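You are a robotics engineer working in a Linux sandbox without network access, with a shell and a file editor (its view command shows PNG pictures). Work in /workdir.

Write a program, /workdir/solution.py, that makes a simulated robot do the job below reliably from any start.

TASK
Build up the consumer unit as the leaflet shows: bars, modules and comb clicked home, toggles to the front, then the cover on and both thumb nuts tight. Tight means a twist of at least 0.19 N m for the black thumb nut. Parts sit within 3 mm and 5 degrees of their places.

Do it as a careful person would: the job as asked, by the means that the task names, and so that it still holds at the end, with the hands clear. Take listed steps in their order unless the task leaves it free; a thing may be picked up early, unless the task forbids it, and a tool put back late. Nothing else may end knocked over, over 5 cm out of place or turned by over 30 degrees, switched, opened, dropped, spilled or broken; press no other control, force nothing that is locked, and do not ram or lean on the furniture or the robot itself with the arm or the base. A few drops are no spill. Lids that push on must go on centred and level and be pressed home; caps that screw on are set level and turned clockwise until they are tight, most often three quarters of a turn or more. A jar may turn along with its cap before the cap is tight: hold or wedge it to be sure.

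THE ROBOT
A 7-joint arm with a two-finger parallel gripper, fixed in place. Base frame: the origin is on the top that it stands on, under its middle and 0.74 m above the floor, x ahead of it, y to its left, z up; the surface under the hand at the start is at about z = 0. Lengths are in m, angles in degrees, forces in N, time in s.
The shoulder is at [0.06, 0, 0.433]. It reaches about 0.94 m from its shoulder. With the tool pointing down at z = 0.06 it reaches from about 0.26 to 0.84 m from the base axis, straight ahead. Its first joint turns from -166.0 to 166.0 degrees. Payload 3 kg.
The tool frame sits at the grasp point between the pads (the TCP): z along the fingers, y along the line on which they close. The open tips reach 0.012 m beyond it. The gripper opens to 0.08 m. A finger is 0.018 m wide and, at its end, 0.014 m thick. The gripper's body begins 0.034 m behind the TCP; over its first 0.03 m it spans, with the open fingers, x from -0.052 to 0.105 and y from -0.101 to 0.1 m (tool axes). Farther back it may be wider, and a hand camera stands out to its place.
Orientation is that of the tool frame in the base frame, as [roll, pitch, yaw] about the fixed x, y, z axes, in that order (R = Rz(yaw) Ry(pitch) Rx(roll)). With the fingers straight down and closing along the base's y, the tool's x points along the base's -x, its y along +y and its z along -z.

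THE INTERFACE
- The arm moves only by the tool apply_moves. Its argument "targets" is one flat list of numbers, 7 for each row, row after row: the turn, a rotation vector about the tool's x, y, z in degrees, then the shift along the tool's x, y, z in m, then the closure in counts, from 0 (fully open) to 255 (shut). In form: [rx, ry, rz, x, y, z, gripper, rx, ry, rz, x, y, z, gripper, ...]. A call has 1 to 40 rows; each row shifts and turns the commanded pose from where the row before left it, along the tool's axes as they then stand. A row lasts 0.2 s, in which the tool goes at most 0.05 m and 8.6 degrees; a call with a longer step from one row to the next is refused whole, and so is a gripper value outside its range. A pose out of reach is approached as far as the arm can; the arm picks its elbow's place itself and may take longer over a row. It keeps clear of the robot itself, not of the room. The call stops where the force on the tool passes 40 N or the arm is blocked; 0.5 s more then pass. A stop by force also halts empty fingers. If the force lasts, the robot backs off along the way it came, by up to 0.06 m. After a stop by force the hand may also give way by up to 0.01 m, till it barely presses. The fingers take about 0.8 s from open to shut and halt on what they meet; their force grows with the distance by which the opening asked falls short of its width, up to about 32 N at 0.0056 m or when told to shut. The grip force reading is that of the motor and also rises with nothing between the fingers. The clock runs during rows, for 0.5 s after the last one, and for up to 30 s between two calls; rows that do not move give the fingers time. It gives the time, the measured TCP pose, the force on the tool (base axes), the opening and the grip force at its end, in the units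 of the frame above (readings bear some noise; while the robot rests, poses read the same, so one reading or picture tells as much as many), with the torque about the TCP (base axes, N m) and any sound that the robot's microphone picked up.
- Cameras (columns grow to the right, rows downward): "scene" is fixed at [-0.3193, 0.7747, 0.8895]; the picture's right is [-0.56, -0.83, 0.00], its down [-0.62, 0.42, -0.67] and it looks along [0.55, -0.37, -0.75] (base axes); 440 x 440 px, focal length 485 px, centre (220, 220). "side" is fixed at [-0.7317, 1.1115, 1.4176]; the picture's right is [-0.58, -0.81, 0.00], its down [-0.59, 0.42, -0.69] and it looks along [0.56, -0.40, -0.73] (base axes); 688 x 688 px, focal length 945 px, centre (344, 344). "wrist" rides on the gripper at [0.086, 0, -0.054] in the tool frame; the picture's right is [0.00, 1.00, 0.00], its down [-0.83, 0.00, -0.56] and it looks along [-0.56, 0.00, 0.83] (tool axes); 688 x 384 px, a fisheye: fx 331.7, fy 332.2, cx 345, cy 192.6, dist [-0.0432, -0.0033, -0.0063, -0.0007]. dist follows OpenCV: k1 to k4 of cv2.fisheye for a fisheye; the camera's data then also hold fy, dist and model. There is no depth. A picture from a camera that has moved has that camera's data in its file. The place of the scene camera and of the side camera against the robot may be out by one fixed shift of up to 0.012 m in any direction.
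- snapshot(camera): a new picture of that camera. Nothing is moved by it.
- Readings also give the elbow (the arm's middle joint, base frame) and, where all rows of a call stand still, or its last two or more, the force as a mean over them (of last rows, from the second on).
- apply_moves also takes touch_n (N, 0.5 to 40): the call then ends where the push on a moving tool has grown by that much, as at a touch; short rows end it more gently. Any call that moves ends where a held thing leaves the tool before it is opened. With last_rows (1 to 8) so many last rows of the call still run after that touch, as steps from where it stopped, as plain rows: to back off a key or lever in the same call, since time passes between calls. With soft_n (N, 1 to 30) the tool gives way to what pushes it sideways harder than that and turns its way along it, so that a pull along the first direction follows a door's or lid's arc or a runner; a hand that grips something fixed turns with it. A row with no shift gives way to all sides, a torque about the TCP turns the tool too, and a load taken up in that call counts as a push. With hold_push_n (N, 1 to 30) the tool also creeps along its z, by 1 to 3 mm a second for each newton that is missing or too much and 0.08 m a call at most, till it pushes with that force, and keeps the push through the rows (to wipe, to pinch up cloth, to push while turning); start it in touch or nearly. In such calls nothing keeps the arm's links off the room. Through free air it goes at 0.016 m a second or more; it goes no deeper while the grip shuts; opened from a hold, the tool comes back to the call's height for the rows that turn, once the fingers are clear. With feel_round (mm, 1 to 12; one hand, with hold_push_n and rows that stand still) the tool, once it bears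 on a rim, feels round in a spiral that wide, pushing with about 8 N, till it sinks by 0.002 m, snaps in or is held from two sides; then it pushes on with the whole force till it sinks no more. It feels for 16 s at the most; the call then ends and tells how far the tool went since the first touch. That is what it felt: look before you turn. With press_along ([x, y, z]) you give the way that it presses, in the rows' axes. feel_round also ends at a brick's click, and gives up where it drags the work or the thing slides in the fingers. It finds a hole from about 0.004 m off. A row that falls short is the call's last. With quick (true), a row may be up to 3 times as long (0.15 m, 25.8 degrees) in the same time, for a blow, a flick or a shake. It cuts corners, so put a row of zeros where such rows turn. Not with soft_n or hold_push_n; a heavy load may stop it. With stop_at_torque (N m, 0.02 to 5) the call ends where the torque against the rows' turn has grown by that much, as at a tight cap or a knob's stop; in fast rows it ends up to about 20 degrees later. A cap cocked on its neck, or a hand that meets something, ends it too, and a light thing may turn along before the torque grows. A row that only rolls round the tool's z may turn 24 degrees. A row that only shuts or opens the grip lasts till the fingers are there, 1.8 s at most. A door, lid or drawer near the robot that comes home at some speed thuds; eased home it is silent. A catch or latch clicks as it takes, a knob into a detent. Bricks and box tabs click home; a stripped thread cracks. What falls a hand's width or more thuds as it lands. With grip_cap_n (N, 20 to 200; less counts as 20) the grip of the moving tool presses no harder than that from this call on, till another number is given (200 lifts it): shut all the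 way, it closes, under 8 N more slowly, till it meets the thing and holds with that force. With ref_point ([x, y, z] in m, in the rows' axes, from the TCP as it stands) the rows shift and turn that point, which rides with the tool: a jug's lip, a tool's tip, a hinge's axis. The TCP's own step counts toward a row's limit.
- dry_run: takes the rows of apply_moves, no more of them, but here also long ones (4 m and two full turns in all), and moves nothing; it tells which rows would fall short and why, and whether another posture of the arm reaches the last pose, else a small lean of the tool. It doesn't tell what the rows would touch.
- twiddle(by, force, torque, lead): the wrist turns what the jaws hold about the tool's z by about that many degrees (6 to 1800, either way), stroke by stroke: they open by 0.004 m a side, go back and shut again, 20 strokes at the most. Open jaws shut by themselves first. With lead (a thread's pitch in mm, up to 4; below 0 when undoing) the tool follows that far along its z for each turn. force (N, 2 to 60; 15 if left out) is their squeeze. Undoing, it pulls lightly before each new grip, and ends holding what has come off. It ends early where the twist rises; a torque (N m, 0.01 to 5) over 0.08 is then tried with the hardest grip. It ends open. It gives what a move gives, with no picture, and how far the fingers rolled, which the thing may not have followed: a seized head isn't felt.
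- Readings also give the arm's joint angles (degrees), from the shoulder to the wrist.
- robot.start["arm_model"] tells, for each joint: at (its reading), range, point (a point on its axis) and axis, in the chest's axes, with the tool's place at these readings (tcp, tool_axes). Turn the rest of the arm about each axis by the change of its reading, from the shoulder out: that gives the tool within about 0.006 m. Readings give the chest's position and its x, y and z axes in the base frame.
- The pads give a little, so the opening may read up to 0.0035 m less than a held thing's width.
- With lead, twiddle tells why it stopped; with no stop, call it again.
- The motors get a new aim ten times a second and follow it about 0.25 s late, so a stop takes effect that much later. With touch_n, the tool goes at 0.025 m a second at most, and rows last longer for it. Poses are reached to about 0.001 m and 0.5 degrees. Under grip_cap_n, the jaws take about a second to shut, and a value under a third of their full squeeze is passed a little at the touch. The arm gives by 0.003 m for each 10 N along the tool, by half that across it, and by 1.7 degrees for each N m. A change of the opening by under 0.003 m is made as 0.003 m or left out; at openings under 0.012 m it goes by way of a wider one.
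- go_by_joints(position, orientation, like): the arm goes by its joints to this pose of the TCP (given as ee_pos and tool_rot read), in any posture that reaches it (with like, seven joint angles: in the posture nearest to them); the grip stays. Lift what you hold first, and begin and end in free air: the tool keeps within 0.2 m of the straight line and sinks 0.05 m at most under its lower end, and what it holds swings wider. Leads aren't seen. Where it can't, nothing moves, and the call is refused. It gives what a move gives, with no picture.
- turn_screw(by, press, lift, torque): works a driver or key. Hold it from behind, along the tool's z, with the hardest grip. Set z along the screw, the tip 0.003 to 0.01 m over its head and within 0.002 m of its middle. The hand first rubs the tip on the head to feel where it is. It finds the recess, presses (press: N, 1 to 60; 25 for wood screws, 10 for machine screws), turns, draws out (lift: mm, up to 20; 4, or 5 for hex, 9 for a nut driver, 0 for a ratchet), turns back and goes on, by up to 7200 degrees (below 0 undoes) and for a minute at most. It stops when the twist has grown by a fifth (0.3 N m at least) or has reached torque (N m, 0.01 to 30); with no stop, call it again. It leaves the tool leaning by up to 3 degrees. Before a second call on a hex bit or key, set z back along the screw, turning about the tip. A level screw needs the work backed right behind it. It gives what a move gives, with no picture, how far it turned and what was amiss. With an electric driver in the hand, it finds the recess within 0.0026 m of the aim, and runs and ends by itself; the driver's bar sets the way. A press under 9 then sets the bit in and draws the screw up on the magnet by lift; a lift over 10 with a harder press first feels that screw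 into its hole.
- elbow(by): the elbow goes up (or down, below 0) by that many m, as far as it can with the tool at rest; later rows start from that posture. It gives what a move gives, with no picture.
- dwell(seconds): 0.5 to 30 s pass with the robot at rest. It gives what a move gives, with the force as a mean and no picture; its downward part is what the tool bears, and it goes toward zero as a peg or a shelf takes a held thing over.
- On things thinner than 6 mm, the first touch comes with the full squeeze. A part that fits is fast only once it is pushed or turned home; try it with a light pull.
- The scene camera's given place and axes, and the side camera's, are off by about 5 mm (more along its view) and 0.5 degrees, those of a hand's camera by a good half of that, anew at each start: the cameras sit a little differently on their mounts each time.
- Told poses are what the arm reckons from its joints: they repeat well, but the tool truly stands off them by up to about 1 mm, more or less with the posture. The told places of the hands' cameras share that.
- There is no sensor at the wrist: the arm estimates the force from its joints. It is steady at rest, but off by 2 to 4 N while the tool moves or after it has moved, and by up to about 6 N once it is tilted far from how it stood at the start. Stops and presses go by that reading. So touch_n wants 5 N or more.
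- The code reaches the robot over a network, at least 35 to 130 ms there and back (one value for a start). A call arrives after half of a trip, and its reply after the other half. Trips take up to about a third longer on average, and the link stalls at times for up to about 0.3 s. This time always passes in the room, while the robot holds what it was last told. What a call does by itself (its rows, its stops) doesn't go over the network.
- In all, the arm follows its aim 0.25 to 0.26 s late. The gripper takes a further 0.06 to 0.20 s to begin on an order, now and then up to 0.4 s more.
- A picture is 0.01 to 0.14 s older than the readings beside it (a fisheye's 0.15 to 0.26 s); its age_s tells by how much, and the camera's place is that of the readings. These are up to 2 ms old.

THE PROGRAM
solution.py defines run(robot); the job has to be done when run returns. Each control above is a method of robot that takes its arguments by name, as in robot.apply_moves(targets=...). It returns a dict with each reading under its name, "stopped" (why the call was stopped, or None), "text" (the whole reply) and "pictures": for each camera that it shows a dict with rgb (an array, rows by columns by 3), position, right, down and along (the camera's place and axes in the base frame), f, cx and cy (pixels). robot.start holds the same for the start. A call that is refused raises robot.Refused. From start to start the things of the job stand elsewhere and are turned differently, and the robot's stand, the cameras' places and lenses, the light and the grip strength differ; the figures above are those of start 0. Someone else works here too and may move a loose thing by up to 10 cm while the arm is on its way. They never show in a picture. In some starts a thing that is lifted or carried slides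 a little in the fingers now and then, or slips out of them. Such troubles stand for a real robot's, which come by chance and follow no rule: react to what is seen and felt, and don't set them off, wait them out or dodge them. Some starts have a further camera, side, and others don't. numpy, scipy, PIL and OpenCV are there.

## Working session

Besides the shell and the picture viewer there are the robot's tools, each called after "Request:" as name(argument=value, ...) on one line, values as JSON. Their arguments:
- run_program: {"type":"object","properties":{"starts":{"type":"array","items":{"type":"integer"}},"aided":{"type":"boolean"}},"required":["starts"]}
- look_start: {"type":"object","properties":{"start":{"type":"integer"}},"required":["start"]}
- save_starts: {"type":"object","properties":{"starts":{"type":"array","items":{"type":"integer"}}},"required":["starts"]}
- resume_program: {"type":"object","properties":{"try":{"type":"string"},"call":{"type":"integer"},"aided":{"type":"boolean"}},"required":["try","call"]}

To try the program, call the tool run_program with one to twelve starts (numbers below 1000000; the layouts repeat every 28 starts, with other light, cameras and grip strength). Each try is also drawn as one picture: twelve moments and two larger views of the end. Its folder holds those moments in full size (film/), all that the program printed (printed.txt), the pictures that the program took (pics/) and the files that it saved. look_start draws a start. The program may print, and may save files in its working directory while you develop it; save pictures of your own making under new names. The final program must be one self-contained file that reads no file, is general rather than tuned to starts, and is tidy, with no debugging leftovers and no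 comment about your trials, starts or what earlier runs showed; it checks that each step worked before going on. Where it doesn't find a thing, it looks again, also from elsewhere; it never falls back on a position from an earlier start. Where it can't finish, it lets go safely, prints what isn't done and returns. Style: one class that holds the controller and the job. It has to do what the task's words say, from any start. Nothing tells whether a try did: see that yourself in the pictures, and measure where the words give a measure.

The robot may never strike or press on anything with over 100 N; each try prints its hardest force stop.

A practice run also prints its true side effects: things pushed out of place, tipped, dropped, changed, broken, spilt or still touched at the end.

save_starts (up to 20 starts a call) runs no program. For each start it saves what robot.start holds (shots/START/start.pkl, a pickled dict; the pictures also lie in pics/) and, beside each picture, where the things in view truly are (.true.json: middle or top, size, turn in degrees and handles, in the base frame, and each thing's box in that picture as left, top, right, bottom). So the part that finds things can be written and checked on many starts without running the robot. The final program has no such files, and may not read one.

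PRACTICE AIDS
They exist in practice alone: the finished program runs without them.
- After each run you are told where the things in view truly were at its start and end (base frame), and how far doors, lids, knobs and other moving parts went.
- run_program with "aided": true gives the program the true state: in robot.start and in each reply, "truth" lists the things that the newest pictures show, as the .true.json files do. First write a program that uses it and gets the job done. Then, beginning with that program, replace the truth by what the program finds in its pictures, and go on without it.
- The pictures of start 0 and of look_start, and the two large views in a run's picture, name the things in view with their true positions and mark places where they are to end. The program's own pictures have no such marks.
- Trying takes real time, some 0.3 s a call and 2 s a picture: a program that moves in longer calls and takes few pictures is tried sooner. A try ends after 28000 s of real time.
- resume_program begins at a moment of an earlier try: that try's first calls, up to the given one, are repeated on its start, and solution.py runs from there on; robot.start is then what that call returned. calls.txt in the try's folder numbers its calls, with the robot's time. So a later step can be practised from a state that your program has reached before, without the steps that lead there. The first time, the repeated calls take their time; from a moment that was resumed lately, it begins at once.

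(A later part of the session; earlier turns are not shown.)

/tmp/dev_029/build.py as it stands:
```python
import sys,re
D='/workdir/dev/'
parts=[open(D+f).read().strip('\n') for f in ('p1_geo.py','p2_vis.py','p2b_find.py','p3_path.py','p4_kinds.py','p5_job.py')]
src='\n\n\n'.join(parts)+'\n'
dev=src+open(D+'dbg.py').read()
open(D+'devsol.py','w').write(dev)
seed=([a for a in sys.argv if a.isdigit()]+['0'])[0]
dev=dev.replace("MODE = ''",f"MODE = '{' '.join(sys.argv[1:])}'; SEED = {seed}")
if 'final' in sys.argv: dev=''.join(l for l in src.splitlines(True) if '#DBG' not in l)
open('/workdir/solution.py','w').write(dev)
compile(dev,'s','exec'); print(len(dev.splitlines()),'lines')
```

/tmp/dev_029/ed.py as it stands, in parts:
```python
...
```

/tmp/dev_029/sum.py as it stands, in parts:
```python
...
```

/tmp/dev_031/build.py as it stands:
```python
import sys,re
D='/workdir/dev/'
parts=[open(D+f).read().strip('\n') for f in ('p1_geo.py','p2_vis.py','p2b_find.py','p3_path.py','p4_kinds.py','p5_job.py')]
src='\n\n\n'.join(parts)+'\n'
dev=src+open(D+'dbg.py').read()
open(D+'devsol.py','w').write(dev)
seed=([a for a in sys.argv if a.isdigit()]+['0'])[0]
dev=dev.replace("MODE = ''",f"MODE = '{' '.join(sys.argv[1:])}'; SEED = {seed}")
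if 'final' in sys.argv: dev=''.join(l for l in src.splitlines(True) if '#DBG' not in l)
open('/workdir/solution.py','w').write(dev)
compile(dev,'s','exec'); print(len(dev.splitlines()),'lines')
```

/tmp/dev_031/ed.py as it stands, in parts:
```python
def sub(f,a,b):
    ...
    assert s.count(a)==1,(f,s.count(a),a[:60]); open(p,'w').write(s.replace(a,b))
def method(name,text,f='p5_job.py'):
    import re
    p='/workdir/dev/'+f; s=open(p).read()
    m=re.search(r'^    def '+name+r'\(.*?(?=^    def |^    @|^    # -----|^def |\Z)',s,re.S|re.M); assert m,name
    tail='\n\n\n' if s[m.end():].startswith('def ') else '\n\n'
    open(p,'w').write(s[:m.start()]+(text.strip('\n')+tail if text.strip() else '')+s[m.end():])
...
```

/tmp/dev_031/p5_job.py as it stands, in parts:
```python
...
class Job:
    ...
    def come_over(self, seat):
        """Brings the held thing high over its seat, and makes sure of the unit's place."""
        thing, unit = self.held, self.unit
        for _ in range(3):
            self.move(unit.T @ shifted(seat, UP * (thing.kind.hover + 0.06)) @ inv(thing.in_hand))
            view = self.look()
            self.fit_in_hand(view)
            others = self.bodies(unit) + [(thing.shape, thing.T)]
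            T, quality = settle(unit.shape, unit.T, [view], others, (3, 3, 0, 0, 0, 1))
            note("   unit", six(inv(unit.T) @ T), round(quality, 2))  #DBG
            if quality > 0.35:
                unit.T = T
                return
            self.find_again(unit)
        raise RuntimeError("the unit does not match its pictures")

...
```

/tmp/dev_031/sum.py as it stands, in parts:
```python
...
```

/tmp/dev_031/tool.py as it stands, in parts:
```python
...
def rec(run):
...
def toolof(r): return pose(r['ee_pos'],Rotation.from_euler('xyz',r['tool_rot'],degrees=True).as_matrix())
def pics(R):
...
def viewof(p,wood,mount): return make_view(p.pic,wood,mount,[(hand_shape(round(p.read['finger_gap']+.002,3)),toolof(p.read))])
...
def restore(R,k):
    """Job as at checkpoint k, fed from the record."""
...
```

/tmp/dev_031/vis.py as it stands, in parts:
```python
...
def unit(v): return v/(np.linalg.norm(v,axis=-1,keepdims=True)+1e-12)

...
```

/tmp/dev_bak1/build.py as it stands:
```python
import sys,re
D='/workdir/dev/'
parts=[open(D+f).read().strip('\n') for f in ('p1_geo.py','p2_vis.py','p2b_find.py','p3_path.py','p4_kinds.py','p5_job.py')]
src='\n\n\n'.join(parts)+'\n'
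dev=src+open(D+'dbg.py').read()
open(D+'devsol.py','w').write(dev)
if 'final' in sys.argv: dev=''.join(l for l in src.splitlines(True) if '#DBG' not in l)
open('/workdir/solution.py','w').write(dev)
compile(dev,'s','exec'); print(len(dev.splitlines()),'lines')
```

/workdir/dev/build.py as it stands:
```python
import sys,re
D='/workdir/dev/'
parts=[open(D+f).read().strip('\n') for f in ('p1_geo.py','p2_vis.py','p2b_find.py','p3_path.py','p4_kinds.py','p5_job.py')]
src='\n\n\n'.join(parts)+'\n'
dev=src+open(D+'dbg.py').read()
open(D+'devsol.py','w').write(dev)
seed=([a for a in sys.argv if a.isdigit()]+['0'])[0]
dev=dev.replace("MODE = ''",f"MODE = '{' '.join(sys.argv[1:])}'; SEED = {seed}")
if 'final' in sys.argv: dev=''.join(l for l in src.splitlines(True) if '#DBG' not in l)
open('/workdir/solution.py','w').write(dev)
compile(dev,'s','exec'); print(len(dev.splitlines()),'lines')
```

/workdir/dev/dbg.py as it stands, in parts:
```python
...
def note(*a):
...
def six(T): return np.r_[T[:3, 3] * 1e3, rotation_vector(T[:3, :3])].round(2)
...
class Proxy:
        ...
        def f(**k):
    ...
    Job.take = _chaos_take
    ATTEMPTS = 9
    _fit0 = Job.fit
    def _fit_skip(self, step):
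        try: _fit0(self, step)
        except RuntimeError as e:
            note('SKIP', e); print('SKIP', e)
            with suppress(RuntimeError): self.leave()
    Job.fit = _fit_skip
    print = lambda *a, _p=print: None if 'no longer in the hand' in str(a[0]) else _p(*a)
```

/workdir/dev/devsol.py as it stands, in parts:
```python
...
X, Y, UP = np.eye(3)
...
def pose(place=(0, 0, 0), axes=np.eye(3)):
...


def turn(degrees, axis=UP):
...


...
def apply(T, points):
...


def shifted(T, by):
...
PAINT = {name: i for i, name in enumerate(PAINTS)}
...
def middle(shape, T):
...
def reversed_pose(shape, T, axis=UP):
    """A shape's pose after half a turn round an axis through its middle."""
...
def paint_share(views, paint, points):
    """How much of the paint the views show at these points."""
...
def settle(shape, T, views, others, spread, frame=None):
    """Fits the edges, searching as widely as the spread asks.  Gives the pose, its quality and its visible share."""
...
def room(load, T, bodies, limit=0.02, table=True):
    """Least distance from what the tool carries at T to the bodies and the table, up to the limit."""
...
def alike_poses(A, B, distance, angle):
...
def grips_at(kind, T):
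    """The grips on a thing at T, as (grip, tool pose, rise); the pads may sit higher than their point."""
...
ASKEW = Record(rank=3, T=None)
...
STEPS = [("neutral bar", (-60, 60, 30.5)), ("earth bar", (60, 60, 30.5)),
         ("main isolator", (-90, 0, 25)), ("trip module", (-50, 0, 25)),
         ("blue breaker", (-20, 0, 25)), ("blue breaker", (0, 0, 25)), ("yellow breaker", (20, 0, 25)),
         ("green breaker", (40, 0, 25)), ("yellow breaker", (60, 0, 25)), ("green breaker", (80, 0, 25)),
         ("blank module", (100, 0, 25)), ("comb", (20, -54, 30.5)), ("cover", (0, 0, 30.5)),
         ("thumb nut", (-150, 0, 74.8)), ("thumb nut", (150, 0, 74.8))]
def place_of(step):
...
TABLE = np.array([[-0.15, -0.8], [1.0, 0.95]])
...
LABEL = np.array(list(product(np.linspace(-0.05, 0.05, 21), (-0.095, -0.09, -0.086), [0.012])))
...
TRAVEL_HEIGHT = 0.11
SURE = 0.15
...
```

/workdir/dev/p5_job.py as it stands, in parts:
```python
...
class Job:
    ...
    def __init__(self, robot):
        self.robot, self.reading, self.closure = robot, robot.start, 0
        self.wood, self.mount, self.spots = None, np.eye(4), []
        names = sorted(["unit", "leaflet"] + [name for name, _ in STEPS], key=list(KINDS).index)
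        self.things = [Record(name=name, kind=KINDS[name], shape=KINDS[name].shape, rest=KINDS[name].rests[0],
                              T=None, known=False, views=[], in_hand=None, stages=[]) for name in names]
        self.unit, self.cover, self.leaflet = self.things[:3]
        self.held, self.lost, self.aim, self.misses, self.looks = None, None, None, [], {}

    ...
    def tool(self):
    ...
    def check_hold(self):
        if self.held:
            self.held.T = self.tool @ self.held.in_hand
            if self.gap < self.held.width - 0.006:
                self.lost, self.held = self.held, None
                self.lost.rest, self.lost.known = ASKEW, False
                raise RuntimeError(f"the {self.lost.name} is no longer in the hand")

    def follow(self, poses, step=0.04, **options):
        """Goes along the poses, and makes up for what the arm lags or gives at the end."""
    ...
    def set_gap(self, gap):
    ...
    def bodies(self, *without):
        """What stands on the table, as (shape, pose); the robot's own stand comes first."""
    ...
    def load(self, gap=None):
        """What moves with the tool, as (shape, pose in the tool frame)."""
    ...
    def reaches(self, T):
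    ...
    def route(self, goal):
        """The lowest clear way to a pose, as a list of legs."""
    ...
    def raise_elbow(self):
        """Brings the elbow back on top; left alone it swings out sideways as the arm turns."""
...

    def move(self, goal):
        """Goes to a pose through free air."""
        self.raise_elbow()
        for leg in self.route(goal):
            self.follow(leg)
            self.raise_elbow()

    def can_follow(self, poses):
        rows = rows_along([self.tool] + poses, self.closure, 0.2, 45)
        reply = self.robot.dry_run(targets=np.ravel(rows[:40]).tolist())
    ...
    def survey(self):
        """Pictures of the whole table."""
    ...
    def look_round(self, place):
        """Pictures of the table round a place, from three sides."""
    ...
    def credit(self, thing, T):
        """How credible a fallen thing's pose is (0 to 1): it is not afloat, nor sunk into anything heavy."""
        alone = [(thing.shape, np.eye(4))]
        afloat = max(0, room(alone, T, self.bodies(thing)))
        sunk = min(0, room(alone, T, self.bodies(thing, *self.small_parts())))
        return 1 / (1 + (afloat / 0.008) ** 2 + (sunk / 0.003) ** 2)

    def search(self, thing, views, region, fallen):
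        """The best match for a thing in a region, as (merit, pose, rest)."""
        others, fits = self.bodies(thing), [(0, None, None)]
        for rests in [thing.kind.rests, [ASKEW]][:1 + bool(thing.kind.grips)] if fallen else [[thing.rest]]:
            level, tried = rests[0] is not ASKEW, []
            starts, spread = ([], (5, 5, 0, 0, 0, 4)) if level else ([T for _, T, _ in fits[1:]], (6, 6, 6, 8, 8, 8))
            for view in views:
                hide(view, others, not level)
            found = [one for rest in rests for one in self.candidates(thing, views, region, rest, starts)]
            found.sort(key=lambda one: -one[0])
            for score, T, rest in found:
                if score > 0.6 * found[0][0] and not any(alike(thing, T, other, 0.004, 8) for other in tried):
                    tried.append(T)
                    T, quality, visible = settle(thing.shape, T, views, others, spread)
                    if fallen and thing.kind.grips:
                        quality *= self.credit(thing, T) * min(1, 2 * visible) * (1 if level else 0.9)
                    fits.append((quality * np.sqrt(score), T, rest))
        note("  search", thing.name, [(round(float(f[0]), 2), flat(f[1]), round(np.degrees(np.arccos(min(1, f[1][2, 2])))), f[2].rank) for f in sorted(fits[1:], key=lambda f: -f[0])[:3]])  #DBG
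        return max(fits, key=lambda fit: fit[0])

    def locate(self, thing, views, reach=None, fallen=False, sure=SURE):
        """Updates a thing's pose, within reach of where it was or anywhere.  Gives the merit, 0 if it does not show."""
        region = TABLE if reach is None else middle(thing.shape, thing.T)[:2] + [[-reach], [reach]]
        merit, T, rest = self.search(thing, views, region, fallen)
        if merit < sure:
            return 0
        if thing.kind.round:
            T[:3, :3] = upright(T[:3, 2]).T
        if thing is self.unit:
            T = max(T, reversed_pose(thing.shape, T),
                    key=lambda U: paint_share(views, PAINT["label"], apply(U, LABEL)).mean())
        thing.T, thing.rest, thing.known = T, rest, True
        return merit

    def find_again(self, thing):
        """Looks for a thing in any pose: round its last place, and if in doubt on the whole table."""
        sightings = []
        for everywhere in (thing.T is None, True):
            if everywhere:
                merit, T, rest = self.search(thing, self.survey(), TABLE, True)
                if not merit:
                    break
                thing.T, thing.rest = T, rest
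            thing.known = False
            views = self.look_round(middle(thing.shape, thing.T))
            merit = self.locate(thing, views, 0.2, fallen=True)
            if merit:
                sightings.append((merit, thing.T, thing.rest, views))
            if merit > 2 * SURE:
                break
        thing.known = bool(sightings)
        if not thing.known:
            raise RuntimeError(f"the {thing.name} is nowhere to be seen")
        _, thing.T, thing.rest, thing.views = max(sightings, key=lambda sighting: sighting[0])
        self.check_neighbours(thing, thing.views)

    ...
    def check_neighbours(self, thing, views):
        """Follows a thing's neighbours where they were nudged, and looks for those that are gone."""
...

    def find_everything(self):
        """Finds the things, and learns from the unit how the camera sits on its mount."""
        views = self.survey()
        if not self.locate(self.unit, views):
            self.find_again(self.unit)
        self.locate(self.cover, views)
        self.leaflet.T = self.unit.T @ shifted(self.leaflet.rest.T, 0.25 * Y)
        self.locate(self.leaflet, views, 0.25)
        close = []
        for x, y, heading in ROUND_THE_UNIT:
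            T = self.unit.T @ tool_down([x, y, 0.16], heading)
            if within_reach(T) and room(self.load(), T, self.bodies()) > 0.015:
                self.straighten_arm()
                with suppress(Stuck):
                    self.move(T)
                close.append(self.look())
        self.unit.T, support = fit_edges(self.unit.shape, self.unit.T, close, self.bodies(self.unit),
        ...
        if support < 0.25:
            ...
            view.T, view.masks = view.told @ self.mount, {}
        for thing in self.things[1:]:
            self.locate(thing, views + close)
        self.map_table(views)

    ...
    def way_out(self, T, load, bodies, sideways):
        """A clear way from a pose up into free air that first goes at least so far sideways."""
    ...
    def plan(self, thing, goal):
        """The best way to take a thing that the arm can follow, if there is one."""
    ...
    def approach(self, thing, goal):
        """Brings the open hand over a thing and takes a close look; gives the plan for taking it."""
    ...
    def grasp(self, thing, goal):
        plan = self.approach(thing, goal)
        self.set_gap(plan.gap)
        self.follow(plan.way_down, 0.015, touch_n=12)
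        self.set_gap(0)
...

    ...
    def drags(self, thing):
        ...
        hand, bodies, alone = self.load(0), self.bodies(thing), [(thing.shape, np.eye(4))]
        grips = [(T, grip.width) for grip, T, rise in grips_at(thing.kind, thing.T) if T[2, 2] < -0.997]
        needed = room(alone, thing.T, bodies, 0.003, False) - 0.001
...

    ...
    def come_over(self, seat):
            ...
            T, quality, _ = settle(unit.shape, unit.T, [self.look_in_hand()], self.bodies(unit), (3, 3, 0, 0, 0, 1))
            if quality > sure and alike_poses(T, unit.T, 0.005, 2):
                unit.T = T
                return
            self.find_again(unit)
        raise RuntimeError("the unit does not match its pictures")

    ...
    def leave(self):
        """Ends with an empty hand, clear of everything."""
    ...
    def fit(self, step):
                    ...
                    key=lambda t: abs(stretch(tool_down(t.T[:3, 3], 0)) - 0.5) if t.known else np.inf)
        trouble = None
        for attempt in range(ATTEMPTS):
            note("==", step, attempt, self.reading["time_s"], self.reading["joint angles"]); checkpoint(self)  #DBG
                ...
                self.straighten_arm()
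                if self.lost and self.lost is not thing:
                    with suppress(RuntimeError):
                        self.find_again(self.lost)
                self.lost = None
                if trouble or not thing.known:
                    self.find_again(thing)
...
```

View /workdir/v/m.png

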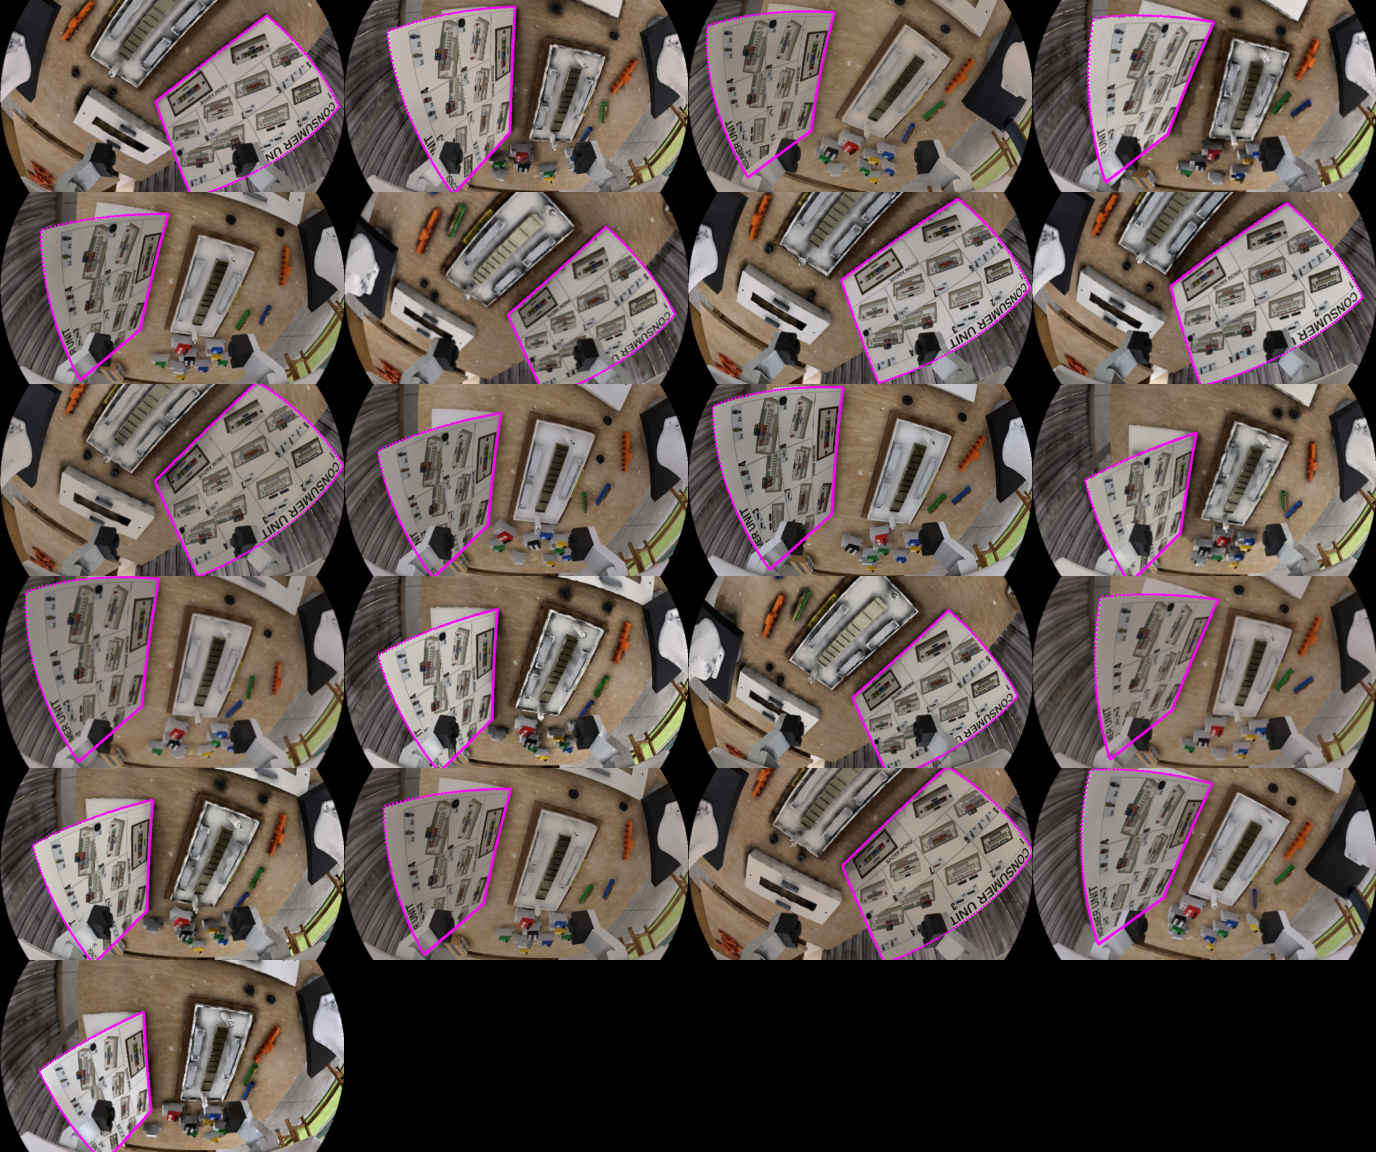

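```bash
cd /workdir && cat > /tmp/e.py <<'E'
exec(open('/workdir/dev/ed.py').read())
J='p5_job.py'
sub(J,'''            if quality > sure and alike_poses(T, unit.T, 0.005, 2):
''','''            note("   unit", six(inv(unit.T) @ T), round(quality, 2))  #DBG
            if quality > sure and alike_poses(T, unit.T, 0.006, 3):
''')
sub(J,'''    def find_everything(self):''','''    def find_leaflet(self, views):
        """Finds the leaflet behind the unit.  Only its edges tell where its ends are."""
        leaflet = self.leaflet
        leaflet.T = self.unit.T @ shifted(leaflet.rest.T, 0.25 * Y)
        leaflet.known = bool(self.locate(leaflet, views, 0.25))
        fits = [settle(leaflet.shape, leaflet.T @ pose(x * X), views, self.bodies(leaflet), (12, 12, 0, 0, 0, 3))
                for x in np.linspace(-0.15, 0.15, 11)]
        leaflet.T = max(fits, key=lambda fit: fit[1])[0]

    def find_everything(self):''')
sub(J,'''        self.leaflet.T = self.unit.T @ shifted(self.leaflet.rest.T, 0.25 * Y)
        self.locate(self.leaflet, views, 0.25)
''','''        self.find_leaflet(views)
''')
sub(J,'''        for thing in self.things[1:]:
            self.locate(thing, views + close)
''','''        self.find_leaflet(views)
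        for thing in self.things:
            if thing.kind.grips:
                self.locate(thing, views + close)
''')
method('find_again','''
    def find_again(self, thing):
        """Looks for a thing in any pose: round its last place, and if in doubt on the whole table."""
        sightings = [(0, thing.T, thing.rest, [])]
        thing.known = thing.known and thing is self.unit  # the hand always keeps clear of the unit's last place
        for everywhere in (thing.T is None, True):
            T = self.search(thing, self.survey(), TABLE, True)[1] if everywhere else thing.T
            if T is None:
                break
            views = self.look_round(middle(thing.shape, T))
            sightings.append((*self.search(thing, views, region_round(thing.shape, T, 0.2), True, [T]), views))
            if sightings[-1][0] > 2 * SURE:
                break
        merit, T, rest, views = max(sightings, key=lambda sighting: sighting[0])
        if merit < SURE:
            raise RuntimeError(f"the {thing.name} is nowhere to be seen")
        PLACEHOLDER
''') if 0 else None
sub(J,'np.arccos(min(1, f[1][2, 2]))','np.arccos(np.clip(f[1][2, 2], -1, 1))')
sub(J,'''        """How credible a fallen thing's pose is (0 to 1): it is not afloat, nor sunk into anything heavy."""
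        alone = [(thing.shape, np.eye(4))]
''','''        """How credible a fallen thing's pose is (0 to 1): not its twin's, not afloat, nor sunk into anything heavy."""
        if any(shape is thing.shape and norm(middle(shape, T) - middle(shape, U)) < 0.014
               for shape, U in self.bodies(thing)):
            return 0
        alone = [(thing.shape, np.eye(4))]
''')
# the thing last handled
sub(J,'self.held, self.lost, self.aim,','self.held, self.handled, self.aim,')
sub(J,'''                self.lost, self.held = self.held, None
                self.lost.rest, self.lost.known = ASKEW, False
                raise RuntimeError(f"the {self.lost.name} is no longer in the hand")
''','''                lost, self.held = self.held, None
                lost.rest, lost.known = ASKEW, False
                raise RuntimeError(f"the {lost.name} is no longer in the hand")
''')
sub(J,'''        plan = self.approach(thing, goal)
        self.set_gap(plan.gap)
''','''        plan, self.handled = self.approach(thing, goal), thing
        self.set_gap(plan.gap)
''')
sub(J,'''                if self.lost and self.lost is not thing:
                    with suppress(RuntimeError):
                        self.find_again(self.lost)
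                self.lost = None
''','''                if self.handled is not thing:
                    with suppress(RuntimeError):
                        self.find_again(self.handled)
                    self.handled = thing
''')
sub(J,'''        trouble = None
        for attempt''','''        trouble, self.handled = None, thing
        for attempt''')
E
python3 /tmp/e.py; grep -n "def find_again" -A24 dev/p5_job.py
```

```text
260:    def find_again(self, thing):
261-        """Looks for a thing in any pose: round its last place, and if in doubt on the whole table."""
262-        sightings = []
263-        for everywhere in (thing.T is None, True):
264-            if everywhere:
265-                merit, T, rest = self.search(thing, self.survey(), TABLE, True)
266-                if not merit:
267-                    break
268-                thing.T, thing.rest = T, rest
269-            thing.known = False
270-            views = self.look_round(middle(thing.shape, thing.T))
271-            merit = self.locate(thing, views, 0.2, fallen=True)
272-            if merit:
273-                sightings.append((merit, thing.T, thing.rest, views))
274-            if merit > 2 * SURE:
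275-                break
276-        thing.known = bool(sightings)
277-        if not thing.known:
278-            raise RuntimeError(f"the {thing.name} is nowhere to be seen")
279-        _, thing.T, thing.rest, thing.views = max(sightings, key=lambda sighting: sighting[0])
280-        self.check_neighbours(thing, thing.views)
281-
282-    def is_gone(self, thing, views):
283-        """Whether the views show a thing's place without it."""
284-        match, visible = colour_match(thing.shape, thing.T, views, self.bodies(thing))
```

```bash
cd /workdir && cat > /tmp/e.py <<'E'
exec(open('/workdir/dev/ed.py').read())
J='p5_job.py'
sub(J,'''        sightings = []
        for everywhere in (thing.T is None, True):''','''        sightings, last = [], thing.T
        for everywhere in (last is None, True):''')
sub(J,'''        thing.known = bool(sightings)
        if not thing.known:
            raise RuntimeError(f"the {thing.name} is nowhere to be seen")
        _, thing.T,''','''        if not sightings:
            thing.T, thing.known = last, thing is self.unit and last is not None  # the hand keeps clear of the unit
            raise RuntimeError(f"the {thing.name} is nowhere to be seen")
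        thing.known = True
        _, thing.T,''')
sub(J,'''            self.find_again(unit)
        raise RuntimeError("the unit does not match''','''            self.handled = unit
            self.find_again(unit)
        raise RuntimeError("the unit does not match''')
method('move','''
    def move(self, goal):
        """Goes to a pose through free air, slowly where that leads down among the things."""
        self.raise_elbow()
        for leg in self.route(goal):
            low = room(self.load(), leg[-1], [], 1.0) < 0.95 * TRAVEL_HEIGHT
            self.follow(leg, 0.012 if low else 0.04)
            self.raise_elbow()
''')
s=open('/workdir/dev/'+J).read().replace('self.handled','self.in_doubt'); open('/workdir/dev/'+J,'w').write(s)
E
python3 /tmp/e.py; python3 dev/build.py; cat > /tmp/u.py <<'E'
exec(open('/workdir/dev/tool.py').read())
rng=np.random.default_rng(1)
for run,ps in (('033_start28',(20,53,102,138,175,184,228)),('033_start23',(702,))):
    R=rec(run); P=pics(R)
    for p in ps:
        k=max(i for i,s in enumerate(R['states']) if s['call']<P[p].call); job=restore(R,k)
        views=[viewof(q,job.wood,job.mount) for q in P[p-2:p+1]]
        if p==702:
            c=job.cover; c.known=False; tool=toolof(P[699].read); H=inv(tool)@job.unit.T@shifted(place_of(STEPS[-3]),UP*(c.kind.hover+.06))
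            for v,q in zip(views,P[p-2:p+1]): v.hand.append((c.shape,toolof(q.read)@H))
        T0=job.unit.T
        for d in (0,0.02,0.05,0.1):
            job.unit.T=shifted(T0@pose(axes=turn(d*200*rng.uniform(-1,1))),d*turn(rng.uniform(0,360))@X); t0=time.time()
            m=job.locate(job.unit,views,0.2,fallen=True); print('   =>',run,p,d,round(m,2),six(inv(T0)@job.unit.T)[[0,1,5]],round(time.time()-t0))
E
python3 /tmp/u.py | grep "=>"
```

```text
1845 lines
   => 033_start28 20 0 0.59 [ 0.03 -0.07 -0.03] 2
   => 033_start28 20 0.02 0.6 [ 0.03 -0.07 -0.03] 4
   => 033_start28 20 0.05 0.59 [ 0.03 -0.07 -0.03] 4
   => 033_start28 20 0.1 0.59 [ 0.03 -0.07 -0.03] 3
   => 033_start28 53 0 0.6 [ 0.35  0.1  -0.14] 5
   => 033_start28 53 0.02 0.6 [ 0.35  0.1  -0.14] 4
   => 033_start28 53 0.05 0.6 [ 0.35  0.1  -0.14] 5
   => 033_start28 53 0.1 0.6 [ 0.34  0.1  -0.14] 4
   => 033_start28 102 0 0.56 [ 0.21  0.01 -0.04] 5
   => 033_start28 102 0.02 0.56 [ 0.21  0.01 -0.04] 4
   => 033_start28 102 0.05 0.56 [ 0.21  0.01 -0.04] 5
   => 033_start28 102 0.1 0.56 [ 0.21  0.01 -0.04] 4
   => 033_start28 138 0 0.58 [ 0.5  -0.22  0.15] 3
   => 033_start28 138 0.02 0.58 [ 0.5  -0.22  0.15] 4
   => 033_start28 138 0.05 0.58 [ 0.5  -0.22  0.15] 2
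   => 033_start28 138 0.1 0.58 [ 0.5  -0.22  0.15] 2
   => 033_start28 175 0 0.53 [0.1  0.16 0.06] 3
   => 033_start28 175 0.02 0.53 [0.1  0.16 0.06] 2
   => 033_start28 175 0.05 0.53 [0.1  0.16 0.06] 4
   => 033_start28 175 0.1 0.53 [0.1  0.16 0.06] 2
   => 033_start28 184 0 0.53 [-0.21 -0.6  -0.1 ] 5
   => 033_start28 184 0.02 0.53 [-0.21 -0.6  -0.1 ] 4
   => 033_start28 184 0.05 0.53 [-0.22 -0.6  -0.1 ] 4
   => 033_start28 184 0.1 0.52 [-0.21 -0.6  -0.1 ] 4
   => 033_start28 228 0 0.55 [   1.46   -0.21 -179.62] 4
   => 033_start28 228 0.02 0.55 [   1.46   -0.21 -179.62] 3
   => 033_start28 228 0.05 0.55 [   1.46   -0.21 -179.62] 7
   => 033_start28 228 0.1 0.55 [   1.46   -0.21 -179.62] 3
   => 033_start23 702 0 0.32 [-0.04 -0.68  0.12] 8
   => 033_start23 702 0.02 0.32 [-0.   -0.87  0.18] 8
   => 033_start23 702 0.05 0 [-36.19  34.5   -4.52] 7
   => 033_start23 702 0.1 0 [83.89 54.43  5.83] 7
```

```bash
cd /workdir && cat > /tmp/e.py <<'E'
exec(open('/workdir/dev/ed.py').read())
J='p5_job.py'
sub(J,'''        if thing is self.unit:
            T = max(T, reversed_pose(thing.shape, T),
                    key=lambda U: paint_share(views, PAINT["label"], apply(U, LABEL)).mean())
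''','')
sub(J,'''        self.locate(self.cover, views)
''','''        self.unit.T = max(self.unit.T, reversed_pose(self.unit.shape, self.unit.T),
                          key=lambda T: paint_share(views, PAINT["label"], apply(T, LABEL)).mean())
        self.locate(self.cover, views)
''')
sub(J,'''        self.check_neighbours(thing, thing.views)
''','''        if thing is self.unit and last is not None and thing.T[:3, 0] @ last[:3, 0] < 0:
            thing.T = reversed_pose(thing.shape, thing.T)
        self.check_neighbours(thing, thing.views)
''')
sub('dbg.py','''    def _fit_skip(self, step):
        try: _fit0(self, step)
        except RuntimeError as e:
            note('SKIP', e); print('SKIP', e)
            with suppress(RuntimeError): self.leave()
''','''    def _fit_skip(self, step):
        if self.reading['time_s'] > 3500: raise RuntimeError('chaos time is up')
        _fit0(self, step)
''')
sub('dbg.py','ATTEMPTS = 9','ATTEMPTS = 6')
E
python3 /tmp/e.py; python3 dev/build.py; timeout 550 python3 dev/cover.py "range(0,28,3)" | tail -12 | cut -c1-200
```

```text
1844 lines
0 10s/1 ['blank module>(130, 520)', 'comb>(82, 361)', 'thumb nut>(370, -240)']
3 9s/1 ['green breaker>(610, 240)', 'blank module>(610, 240)', 'comb>(324, 245)', 'thumb nut>(-30, -360)']
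6 6s/1 ['blank module>(130, 520)', 'comb>(84, 355)']
9 9s/1 ['earth bar>(370, 200)', 'blank module>(490, 320)', 'comb>(365, 245)', 'thumb nut>(-30, -360)']
12 8s/1 ['comb>(365, 205)', 'thumb nut>(410, 160)']
15 11s/1 ['yellow breaker>(530, 280)', 'comb>(365, 245)', 'thumb nut>(-30, -360)', 'thumb nut>(90, -480)']
18 9s/1 ['earth bar>(130, 400)', 'blank module>(130, 520)', 'thumb nut>(130, 360)']
21 8s/1 ['yellow breaker>(530, 280)', 'comb>(365, 206)', 'thumb nut>(10, -360)']
24 10s/1 ['comb>(364, 205)', 'thumb nut>(370, 200)', 'thumb nut>(90, -440)']
27 8s/1 ['blank module>(130, 520)', 'comb>(82, 360)', 'thumb nut>(170, 360)']
```

```bash
cd /workdir && python3 dev/build.py final && awk 'length>120{print FILENAME":"FNR": "length": "$0}' solution.py; python3 -m pyflakes solution.py 2>&1 | head; python3 -m pycodestyle --max-line-length=120 solution.py 2>&1 | head; python3 - <<'E'
import ast,re
s=open('/workdir/solution.py').read(); t=ast.parse(s)
for n in ast.walk(t):
    if isinstance(n,(ast.FunctionDef,ast.ClassDef)) and len(re.findall(r'\b'+n.name+r'\b',s))<2: print('unused',n.name)
    if isinstance(n,ast.FunctionDef):
        st={x.id for x in ast.walk(n) if isinstance(x,ast.Name) and isinstance(x.ctx,ast.Store)}|{a.arg for a in n.args.args}
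        ld={x.id for x in ast.walk(n) if isinstance(x,ast.Name) and isinstance(x.ctx,ast.Load)}
        if st-ld-{'_','self'}: print(n.name,st-ld-{'_'})
for n in t.body:
    if isinstance(n,ast.Assign):
        for x in ast.walk(n.targets[0]):
            if isinstance(x,ast.Name) and len(re.findall(r'\b'+x.id+r'\b',s))<2: print('unused',x.id)
print(len(re.findall(r'\n\n\n\n',s)))
E
grep -n "#" solution.py | grep -v -- "-----"
```

```text
1746 lines
solution.py:1486: 133:                     if self.reaches(shifted(T, shift)) and all(room(hand, shifted(T, s), bodies, 0.004) > 0.003 for s in steps[::2]):
python3.13: No module named pyflakes
python3.13: No module named pycodestyle
unused __init__
drags {'rise'}
0
872:# Each part with its place in the unit (mm): x to the right, y to the back.
1165:            thing.T, thing.known = last, thing is self.unit and last is not None  # the hand keeps clear of the unit
1544:        sure = 0.22 if thing is self.cover else 0.35  # the cover puts the unit in deep shade
```

```bash
cd /workdir && cat > /tmp/e.py <<'E'
exec(open('/workdir/dev/ed.py').read())
J='p5_job.py'
sub(J,'for grip, T, rise in grips_at(thing.kind, thing.T) if T[2, 2] < -0.997]','for grip, T, _ in grips_at(thing.kind, thing.T) if T[2, 2] < -0.997]')
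sub(J,'''                    if self.reaches(shifted(T, shift)) and all(room(hand, shifted(T, s), bodies, 0.004) > 0.003 for s in steps[::2]):
                        way = self.way_out(T, hand, self.bodies(), 0)
                        if way:
                            yield way[::-1] + [T], shift
''','''                    clear = (room(hand, shifted(T, s), bodies, 0.004) > 0.003 for s in steps[::2])
                    way = self.reaches(shifted(T, shift)) and all(clear) and self.way_out(T, hand, self.bodies(), 0)
                    if way:
                        yield way[::-1] + [T], shift
''')
E
python3 /tmp/e.py; python3 dev/build.py; rm -rf /tmp/dev_034; cp -r dev /tmp/dev_034; df -h /workdir | tail -1
```

```text
1844 lines
/dev/vda        252G  4.3G   77G   6% /
```

Request:
run_program(starts=[56,57,58,59,60,61])

```text
start 56: the program ran to its end; ended at 1133 s after 494 calls; force stops 0; side effects: none; picture: runs/034_start56/film.png
truly, at the start (base frame, m): consumer unit middle [0.334, 0.3, 0.045], turned -94.0 degrees; white front cover middle [0.375, -0.052, 0.031], turned 0.0 degrees; main isolator middle [0.362, 0.546, 0.037], turned -98.0 degrees; trip module middle [0.412, 0.609, 0.037], turned -92.0 degrees; blue breaker middle [0.216, 0.532, 0.037], turned -91.0 degrees; blue breaker middle [0.142, 0.636, 0.037], turned -105.0 degrees; yellow breaker middle [0.248, 0.583, 0.037], turned -84.0 degrees; green breaker middle [0.244, 0.671, 0.037], turned -110.0 degrees; yellow breaker middle [0.168, 0.733, 0.037], turned -77.0 degrees; green breaker middle [0.424, 0.662, 0.037], turned -92.0 degrees; blank module middle [0.348, 0.751, 0.033], turned -59.0 degrees; blue neutral bar middle [0.181, 0.438, 0.013],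 turned -76.0 degrees; green earth bar middle [0.159, 0.312, 0.013], turned -105.0 degrees; orange busbar comb middle [0.17, 0.162, 0.02], turned -95.0 degrees; black thumb nut middle [0.296, 0.074, 0.008], turned -91.0 degrees; black thumb nut middle [0.441, 0.078, 0.008], turned -78.0 degrees
truly, at the end (base frame, m): consumer unit middle [0.333, 0.3, 0.045], turned -94.0 degrees; white front cover middle [0.333, 0.301, 0.062], turned 86.0 degrees; main isolator middle [0.339, 0.39, 0.062], turned -94.0 degrees; trip module middle [0.337, 0.351, 0.062], turned -94.0 degrees; blue breaker middle [0.335, 0.32, 0.062], turned -94.0 degrees; blue breaker middle [0.334, 0.3, 0.062], turned -94.0 degrees; yellow breaker middle [0.332, 0.28, 0.062], turned -94.0 degrees; green breaker middle [0.331, 0.26, 0.062], turned -94.0 degrees; yellow breaker middle [0.33, 0.24, 0.062], turned -94.0 degrees; green breaker middle [0.328, 0.22, 0.062], turned -94.0 degrees; blank module middle [0.327, 0.2, 0.058], turned -94.0 degrees; blue neutral bar middle [0.397, 0.356, 0.043], turned -94.0 degrees; green earth bar middle [0.389, 0.236, 0.043], turned 86.0 degrees; orange busbar comb middle [0.285, 0.283, 0.05], turned -94.0 degrees; black thumb nut middle [0.343, 0.45, 0.083], turned 165.0 degrees; black thumb nut middle [0.323, 0.151, 0.083], turned -113.0 degrees
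The consumer unit is built up.
time 1133.0 calls 494 cpu 83 MB 341

start 57: the program ran to its end; ended at 1107 s after 468 calls; force stops 0; side effects: none; picture: runs/034_start57/film.png
truly, at the start (base frame, m): consumer unit middle [0.458, -0.035, 0.045], turned -130.0 degrees; white front cover middle [0.198, -0.304, 0.031], turned -42.0 degrees; main isolator middle [0.687, 0.079, 0.037], turned -134.0 degrees; trip module middle [0.682, 0.192, 0.037], turned -131.0 degrees; blue breaker middle [0.563, 0.186, 0.037], turned -137.0 degrees; blue breaker middle [0.471, 0.299, 0.037], turned -102.0 degrees; yellow breaker middle [0.598, 0.208, 0.037], turned -136.0 degrees; green breaker middle [0.586, 0.329, 0.037], turned -139.0 degrees; yellow breaker middle [0.652, 0.389, 0.037], turned -102.0 degrees; green breaker middle [0.701, 0.247, 0.037], turned -131.0 degrees; blank module middle [0.852, 0.148, 0.033], turned -130.0 degrees; blue neutral bar middle [0.405, 0.191, 0.013], turned -131.0 degrees; green earth bar middle [0.372, 0.108, 0.013], turned -135.0 degrees; orange busbar comb middle [0.28, 0.012, 0.02], turned -149.0 degrees; black thumb nut middle [0.208, -0.116, 0.008], turned -150.0 degrees; black thumb nut middle [0.261, -0.173, 0.008], turned -135.0 degrees
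truly, at the end (base frame, m): consumer unit middle [0.457, -0.035, 0.045], turned -130.0 degrees; white front cover middle [0.458, -0.034, 0.062], turned 49.0 degrees; main isolator middle [0.516, 0.034, 0.062], turned -131.0 degrees; trip module middle [0.49, 0.003, 0.062], turned -130.0 degrees; blue breaker middle [0.471, -0.02, 0.062], turned -130.0 degrees; blue breaker middle [0.458, -0.035, 0.062], turned -130.0 degrees; yellow breaker middle [0.445, -0.051, 0.062], turned -130.0 degrees; green breaker middle [0.431, -0.066, 0.062], turned -130.0 degrees; yellow breaker middle [0.419, -0.081, 0.062], turned -130.0 degrees; green breaker middle [0.406, -0.096, 0.062], turned -130.0 degrees; blank module middle [0.393, -0.111, 0.058], turned -130.0 degrees; blue neutral bar middle [0.542, -0.028, 0.043], turned -130.0 degrees; green earth bar middle [0.464, -0.12, 0.043], turned -130.0 degrees; orange busbar comb middle [0.409, -0.02, 0.05], turned -131.0 degrees; black thumb nut middle [0.555, 0.079, 0.083], turned 178.0 degrees; black thumb nut middle [0.36, -0.149, 0.083], turned -120.0 degrees
The consumer unit is built up.
time 1106.5 calls 468 cpu 85 MB 341

start 58: the program ran to its end; ended at 1125 s after 487 calls; force stops 0; side effects: none; picture: runs/034_start58/film.png
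truly, at the start (base frame, m): consumer unit middle [0.452, -0.044, 0.045], turned -142.0 degrees; white front cover middle [0.157, -0.266, 0.031], turned -42.0 degrees; main isolator middle [0.624, 0.117, 0.037], turned -131.0 degrees; trip module middle [0.734, 0.049, 0.037], turned -136.0 degrees; blue breaker middle [0.552, 0.192, 0.037], turned -145.0 degrees; blue breaker middle [0.536, 0.358, 0.037], turned -145.0 degrees; yellow breaker middle [0.603, 0.215, 0.037], turned -139.0 degrees; green breaker middle [0.459, 0.275, 0.037], turned -121.0 degrees; yellow breaker middle [0.627, 0.284, 0.037], turned -112.0 degrees; green breaker middle [0.718, 0.224, 0.037], turned -140.0 degrees; blank module middle [0.842, 0.172, 0.033], turned -141.0 degrees; blue neutral bar middle [0.384, 0.222, 0.013], turned -162.0 degrees; green earth bar middle [0.27, 0.071, 0.013], turned -135.0 degrees; orange busbar comb middle [0.267, 0.001, 0.02], turned -131.0 degrees; black thumb nut middle [0.178, -0.074, 0.008], turned -133.0 degrees; black thumb nut middle [0.299, -0.237, 0.008], turned -131.0 degrees
truly, at the end (base frame, m): consumer unit middle [0.452, -0.044, 0.045], turned -142.0 degrees; white front cover middle [0.453, -0.044, 0.062], turned 38.0 degrees; main isolator middle [0.524, 0.012, 0.062], turned -142.0 degrees; trip module middle [0.492, -0.013, 0.062], turned -142.0 degrees; blue breaker middle [0.469, -0.032, 0.062], turned -142.0 degrees; blue breaker middle [0.453, -0.044, 0.062], turned -142.0 degrees; yellow breaker middle [0.437, -0.056, 0.062], turned -142.0 degrees; green breaker middle [0.421, -0.069, 0.062], turned -142.0 degrees; yellow breaker middle [0.405, -0.081, 0.062], turned -142.0 degrees; green breaker middle [0.39, -0.093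, 0.062], turned -142.0 degrees; blank module middle [0.374, -0.105, 0.058], turned -142.0 degrees; blue neutral bar middle [0.537, -0.054, 0.043], turned -142.0 degrees; green earth bar middle [0.442, -0.128, 0.043], turned -142.0 degrees; orange busbar comb middle [0.408, -0.019, 0.05], turned -142.0 degrees; black thumb nut middle [0.571, 0.048, 0.083], turned 89.0 degrees; black thumb nut middle [0.334, -0.136, 0.083], turned -143.0 degrees
The consumer unit is built up.
time 1125.2 calls 487 cpu 88 MB 341

start 59: the program ran to its end; ended at 1095 s after 461 calls; force stops 0; side effects: none; picture: runs/034_start59/film.png
truly, at the start (base frame, m): consumer unit middle [0.439, -0.023, 0.045], turned -132.0 degrees; white front cover middle [0.246, -0.366, 0.031], turned -47.0 degrees; main isolator middle [0.674, 0.091, 0.037], turned -131.0 degrees; trip module middle [0.714, 0.164, 0.037], turned -127.0 degrees; blue breaker middle [0.51, 0.248, 0.037], turned -136.0 degrees; blue breaker middle [0.534, 0.358, 0.037], turned -117.0 degrees; yellow breaker middle [0.511, 0.301, 0.037], turned -131.0 degrees; green breaker middle [0.655, 0.283, 0.037], turned -114.0 degrees; yellow breaker middle [0.682, 0.341, 0.037], turned -123.0 degrees; green breaker middle [0.777, 0.084, 0.037], turned -114.0 degrees; blank module middle [0.854, 0.179, 0.033], turned -169.0 degrees; blue neutral bar middle [0.434, 0.195, 0.013], turned -136.0 degrees; green earth bar middle [0.334, 0.118, 0.013], turned -108.0 degrees; orange busbar comb middle [0.223, 0.01, 0.02], turned -152.0 degrees; black thumb nut middle [0.207, -0.129, 0.008], turned -171.0 degrees; black thumb nut middle [0.326, -0.276, 0.008], turned -146.0 degrees
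truly, at the end (base frame, m): consumer unit middle [0.438, -0.021, 0.045], turned -131.0 degrees; white front cover middle [0.438, -0.022, 0.062], turned 49.0 degrees; main isolator middle [0.498, 0.047, 0.062], turned -131.0 degrees; trip module middle [0.471, 0.017, 0.062], turned -131.0 degrees; blue breaker middle [0.452, -0.006, 0.062], turned -131.0 degrees; blue breaker middle [0.438, -0.021, 0.062], turned -131.0 degrees; yellow breaker middle [0.425, -0.036, 0.062], turned -131.0 degrees; green breaker middle [0.412, -0.051, 0.062], turned -131.0 degrees; yellow breaker middle [0.399, -0.066, 0.062], turned -131.0 degrees; green breaker middle [0.386, -0.081, 0.062], turned -131.0 degrees; blank module middle [0.372, -0.096, 0.058], turned -131.0 degrees; blue neutral bar middle [0.523, -0.015, 0.043], turned -131.0 degrees; green earth bar middle [0.443, -0.105, 0.043], turned -131.0 degrees; orange busbar comb middle [0.39, -0.005, 0.05], turned -131.0 degrees; black thumb nut middle [0.339, -0.134, 0.083], turned -98.0 degrees; black thumb nut middle [0.537, 0.092, 0.083], turned -133.0 degrees
The consumer unit is built up.
time 1094.8 calls 461 cpu 80 MB 341

start 60: the program ran to its end; ended at 1188 s after 522 calls; force stops 0; side effects: none; picture: runs/034_start60/film.png
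truly, at the start (base frame, m): consumer unit middle [0.367, 0.284, 0.045], turned -89.0 degrees; white front cover middle [0.391, -0.075, 0.031], turned -9.0 degrees; main isolator middle [0.388, 0.522, 0.037], turned -94.0 degrees; trip module middle [0.38, 0.601, 0.037], turned -94.0 degrees; blue breaker middle [0.185, 0.512, 0.037], turned -89.0 degrees; blue breaker middle [0.21, 0.68, 0.037], turned -88.0 degrees; yellow breaker middle [0.156, 0.573, 0.037], turned -97.0 degrees; green breaker middle [0.288, 0.529, 0.037], turned -107.0 degrees; yellow breaker middle [0.148, 0.735, 0.037], turned -78.0 degrees; green breaker middle [0.46, 0.673, 0.037], turned -96.0 degrees; blank module middle [0.344, 0.685, 0.033], turned -75.0 degrees; blue neutral bar middle [0.229, 0.349, 0.013], turned -100.0 degrees; green earth bar middle [0.14, 0.321, 0.013], turned -87.0 degrees; orange busbar comb middle [0.208, 0.153, 0.02], turned -97.0 degrees; black thumb nut middle [0.28, 0.062, 0.008], turned -90.0 degrees; black thumb nut middle [0.372, 0.062, 0.008], turned -92.0 degrees
truly, at the end (base frame, m): consumer unit middle [0.366, 0.282, 0.045], turned -89.0 degrees; white front cover middle [0.368, 0.281, 0.062], turned 92.0 degrees; main isolator middle [0.364, 0.372, 0.062], turned -89.0 degrees; trip module middle [0.365, 0.332, 0.062], turned -88.0 degrees; blue breaker middle [0.366, 0.302, 0.062], turned -89.0 degrees; blue breaker middle [0.366, 0.282, 0.062], turned -89.0 degrees; yellow breaker middle [0.368, 0.262, 0.062], turned -89.0 degrees; green breaker middle [0.368, 0.242, 0.062], turned -89.0 degrees; yellow breaker middle [0.368, 0.222, 0.062], turned -89.0 degrees; green breaker middle [0.369, 0.202, 0.062], turned -89.0 degrees; blank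 module middle [0.369, 0.182, 0.058], turned -89.0 degrees; blue neutral bar middle [0.425, 0.343, 0.043], turned -89.0 degrees; green earth bar middle [0.428, 0.224, 0.043], turned 92.0 degrees; orange busbar comb middle [0.32, 0.261, 0.05], turned -89.0 degrees; black thumb nut middle [0.37, 0.132, 0.083], turned 147.0 degrees; black thumb nut middle [0.363, 0.432, 0.083], turned -88.0 degrees
Setback: the yellow breaker is no longer in the hand.
Setback: the thumb nut is no longer in the hand.
The consumer unit is built up.
time 1188.2 calls 522 cpu 133 MB 392

start 61: the program ran to its end; ended at 1078 s after 471 calls; force stops 0; side effects: none; picture: runs/034_start61/film.png
truly, at the start (base frame, m): consumer unit middle [0.359, 0.295, 0.045], turned -90.0 degrees; white front cover middle [0.496, -0.069, 0.031], turned -2.0 degrees; main isolator middle [0.353, 0.527, 0.037], turned -93.0 degrees; trip module middle [0.377, 0.598, 0.037], turned -86.0 degrees; blue breaker middle [0.204, 0.517, 0.037], turned -87.0 degrees; blue breaker middle [0.115, 0.644, 0.037], turned -96.0 degrees; yellow breaker middle [0.236, 0.561, 0.037], turned -97.0 degrees; green breaker middle [0.262, 0.622, 0.037], turned -91.0 degrees; yellow breaker middle [0.17, 0.7, 0.037], turned -111.0 degrees; green breaker middle [0.422, 0.671, 0.037], turned -76.0 degrees; blank module middle [0.494, 0.724, 0.033], turned -96.0 degrees; blue neutral bar middle [0.231, 0.375, 0.013], turned -93.0 degrees; green earth bar middle [0.163, 0.388, 0.013], turned -75.0 degrees; orange busbar comb middle [0.194, 0.178, 0.02], turned -101.0 degrees; black thumb nut middle [0.257, 0.029, 0.008], turned -110.0 degrees; black thumb nut middle [0.393, 0.05, 0.008], turned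 -77.0 degrees
truly, at the end (base frame, m): consumer unit middle [0.359, 0.295, 0.045], turned -90.0 degrees; white front cover middle [0.359, 0.294, 0.062], turned 90.0 degrees; main isolator middle [0.359, 0.386, 0.062], turned -90.0 degrees; trip module middle [0.359, 0.346, 0.062], turned -90.0 degrees; blue breaker middle [0.359, 0.315, 0.062], turned -90.0 degrees; blue breaker middle [0.359, 0.295, 0.062], turned -90.0 degrees; yellow breaker middle [0.359, 0.275, 0.062], turned -90.0 degrees; green breaker middle [0.36, 0.255, 0.062], turned -90.0 degrees; yellow breaker middle [0.359, 0.235, 0.062], turned -90.0 degrees; green breaker middle [0.359, 0.215, 0.062], turned -90.0 degrees; blank module middle [0.36, 0.195, 0.058], turned -90.0 degrees; blue neutral bar middle [0.419, 0.355, 0.043], turned -90.0 degrees; green earth bar middle [0.419, 0.235, 0.043], turned -90.0 degrees; orange busbar comb middle [0.312, 0.275, 0.05], turned -90.0 degrees; black thumb nut middle [0.358, 0.445, 0.083], turned -146.0 degrees; black thumb nut middle [0.359, 0.145, 0.083], turned -78.0 degrees
The consumer unit is built up.
time 1078.0 calls 471 cpu 82 MB 341
```

```bash
cd /workdir && python3 - <<'E'
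import json,glob
d=json.load(open(glob.glob('shots/0/pics/*scene.true.json')[0])); d=d if isinstance(d,list) else d.get('things',d)
for t in d:
    if any(k in t['name'] for k in('cover','neutral','unit')): print(t)
E
python3 dev/sum.py 034 | cut -c1-220 | head -40; ls runs/034_start56/film
```

```text
{'name': 'consumer unit', 'centre': [0.334, 0.3, 0.045], 'size': [0.37, 0.2, 0.089], 'yaw': -94.0, 'tilt': 0, 'foot_top_z': [0.0, 0.089], 'box': [151, 169, 322, 279]}
{'name': 'white front cover', 'centre': [0.375, -0.052, 0.031], 'size': [0.34, 0.16, 0.062], 'yaw': 1.0, 'tilt': 0, 'foot_top_z': [0.0, 0.062], 'handles': [[0.375, -0.107, 0.054], [0.374, 0.003, 0.054]], 'box': [271, 107, 402, 206]}
{'name': 'blue neutral bar', 'centre': [0.181, 0.438, 0.013], 'size': [0.09, 0.014, 0.026], 'yaw': -76.0, 'tilt': 0, 'foot_top_z': [0.0, 0.026], 'box': [210, 271, 242, 304]}
## 034_start56 straighten 0 dry 0 staged ['blank', 'comb', 'thumb']
## 034_start57 straighten 0 dry 0 staged ['blank', 'comb', 'thumb']
## 034_start58 straighten 0 dry 2 staged ['blank', 'comb', 'earth', 'thumb']
## 034_start59 straighten 0 dry 0 staged ['blank', 'comb', 'thumb']
## 034_start60 straighten 0 dry 0 staged ['comb', 'thumb']
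   'yellow breaker', (20 | SETBACK the yellow breaker is no longer in the hand
   'cover', (0, 0, 30.5 | SETBACK the thumb nut is no longer in the hand
## 034_start61 straighten 0 dry 0 staged ['blank', 'comb', 'neutral', 'thumb']
00_0s.png
01_38s.png
02_69s.png
03_128s.png
04_184s.png
05_233s.png
06_327s.png
07_407s.png
08_560s.png
09_829s.png
10_969s.png
11_1133s.png
```

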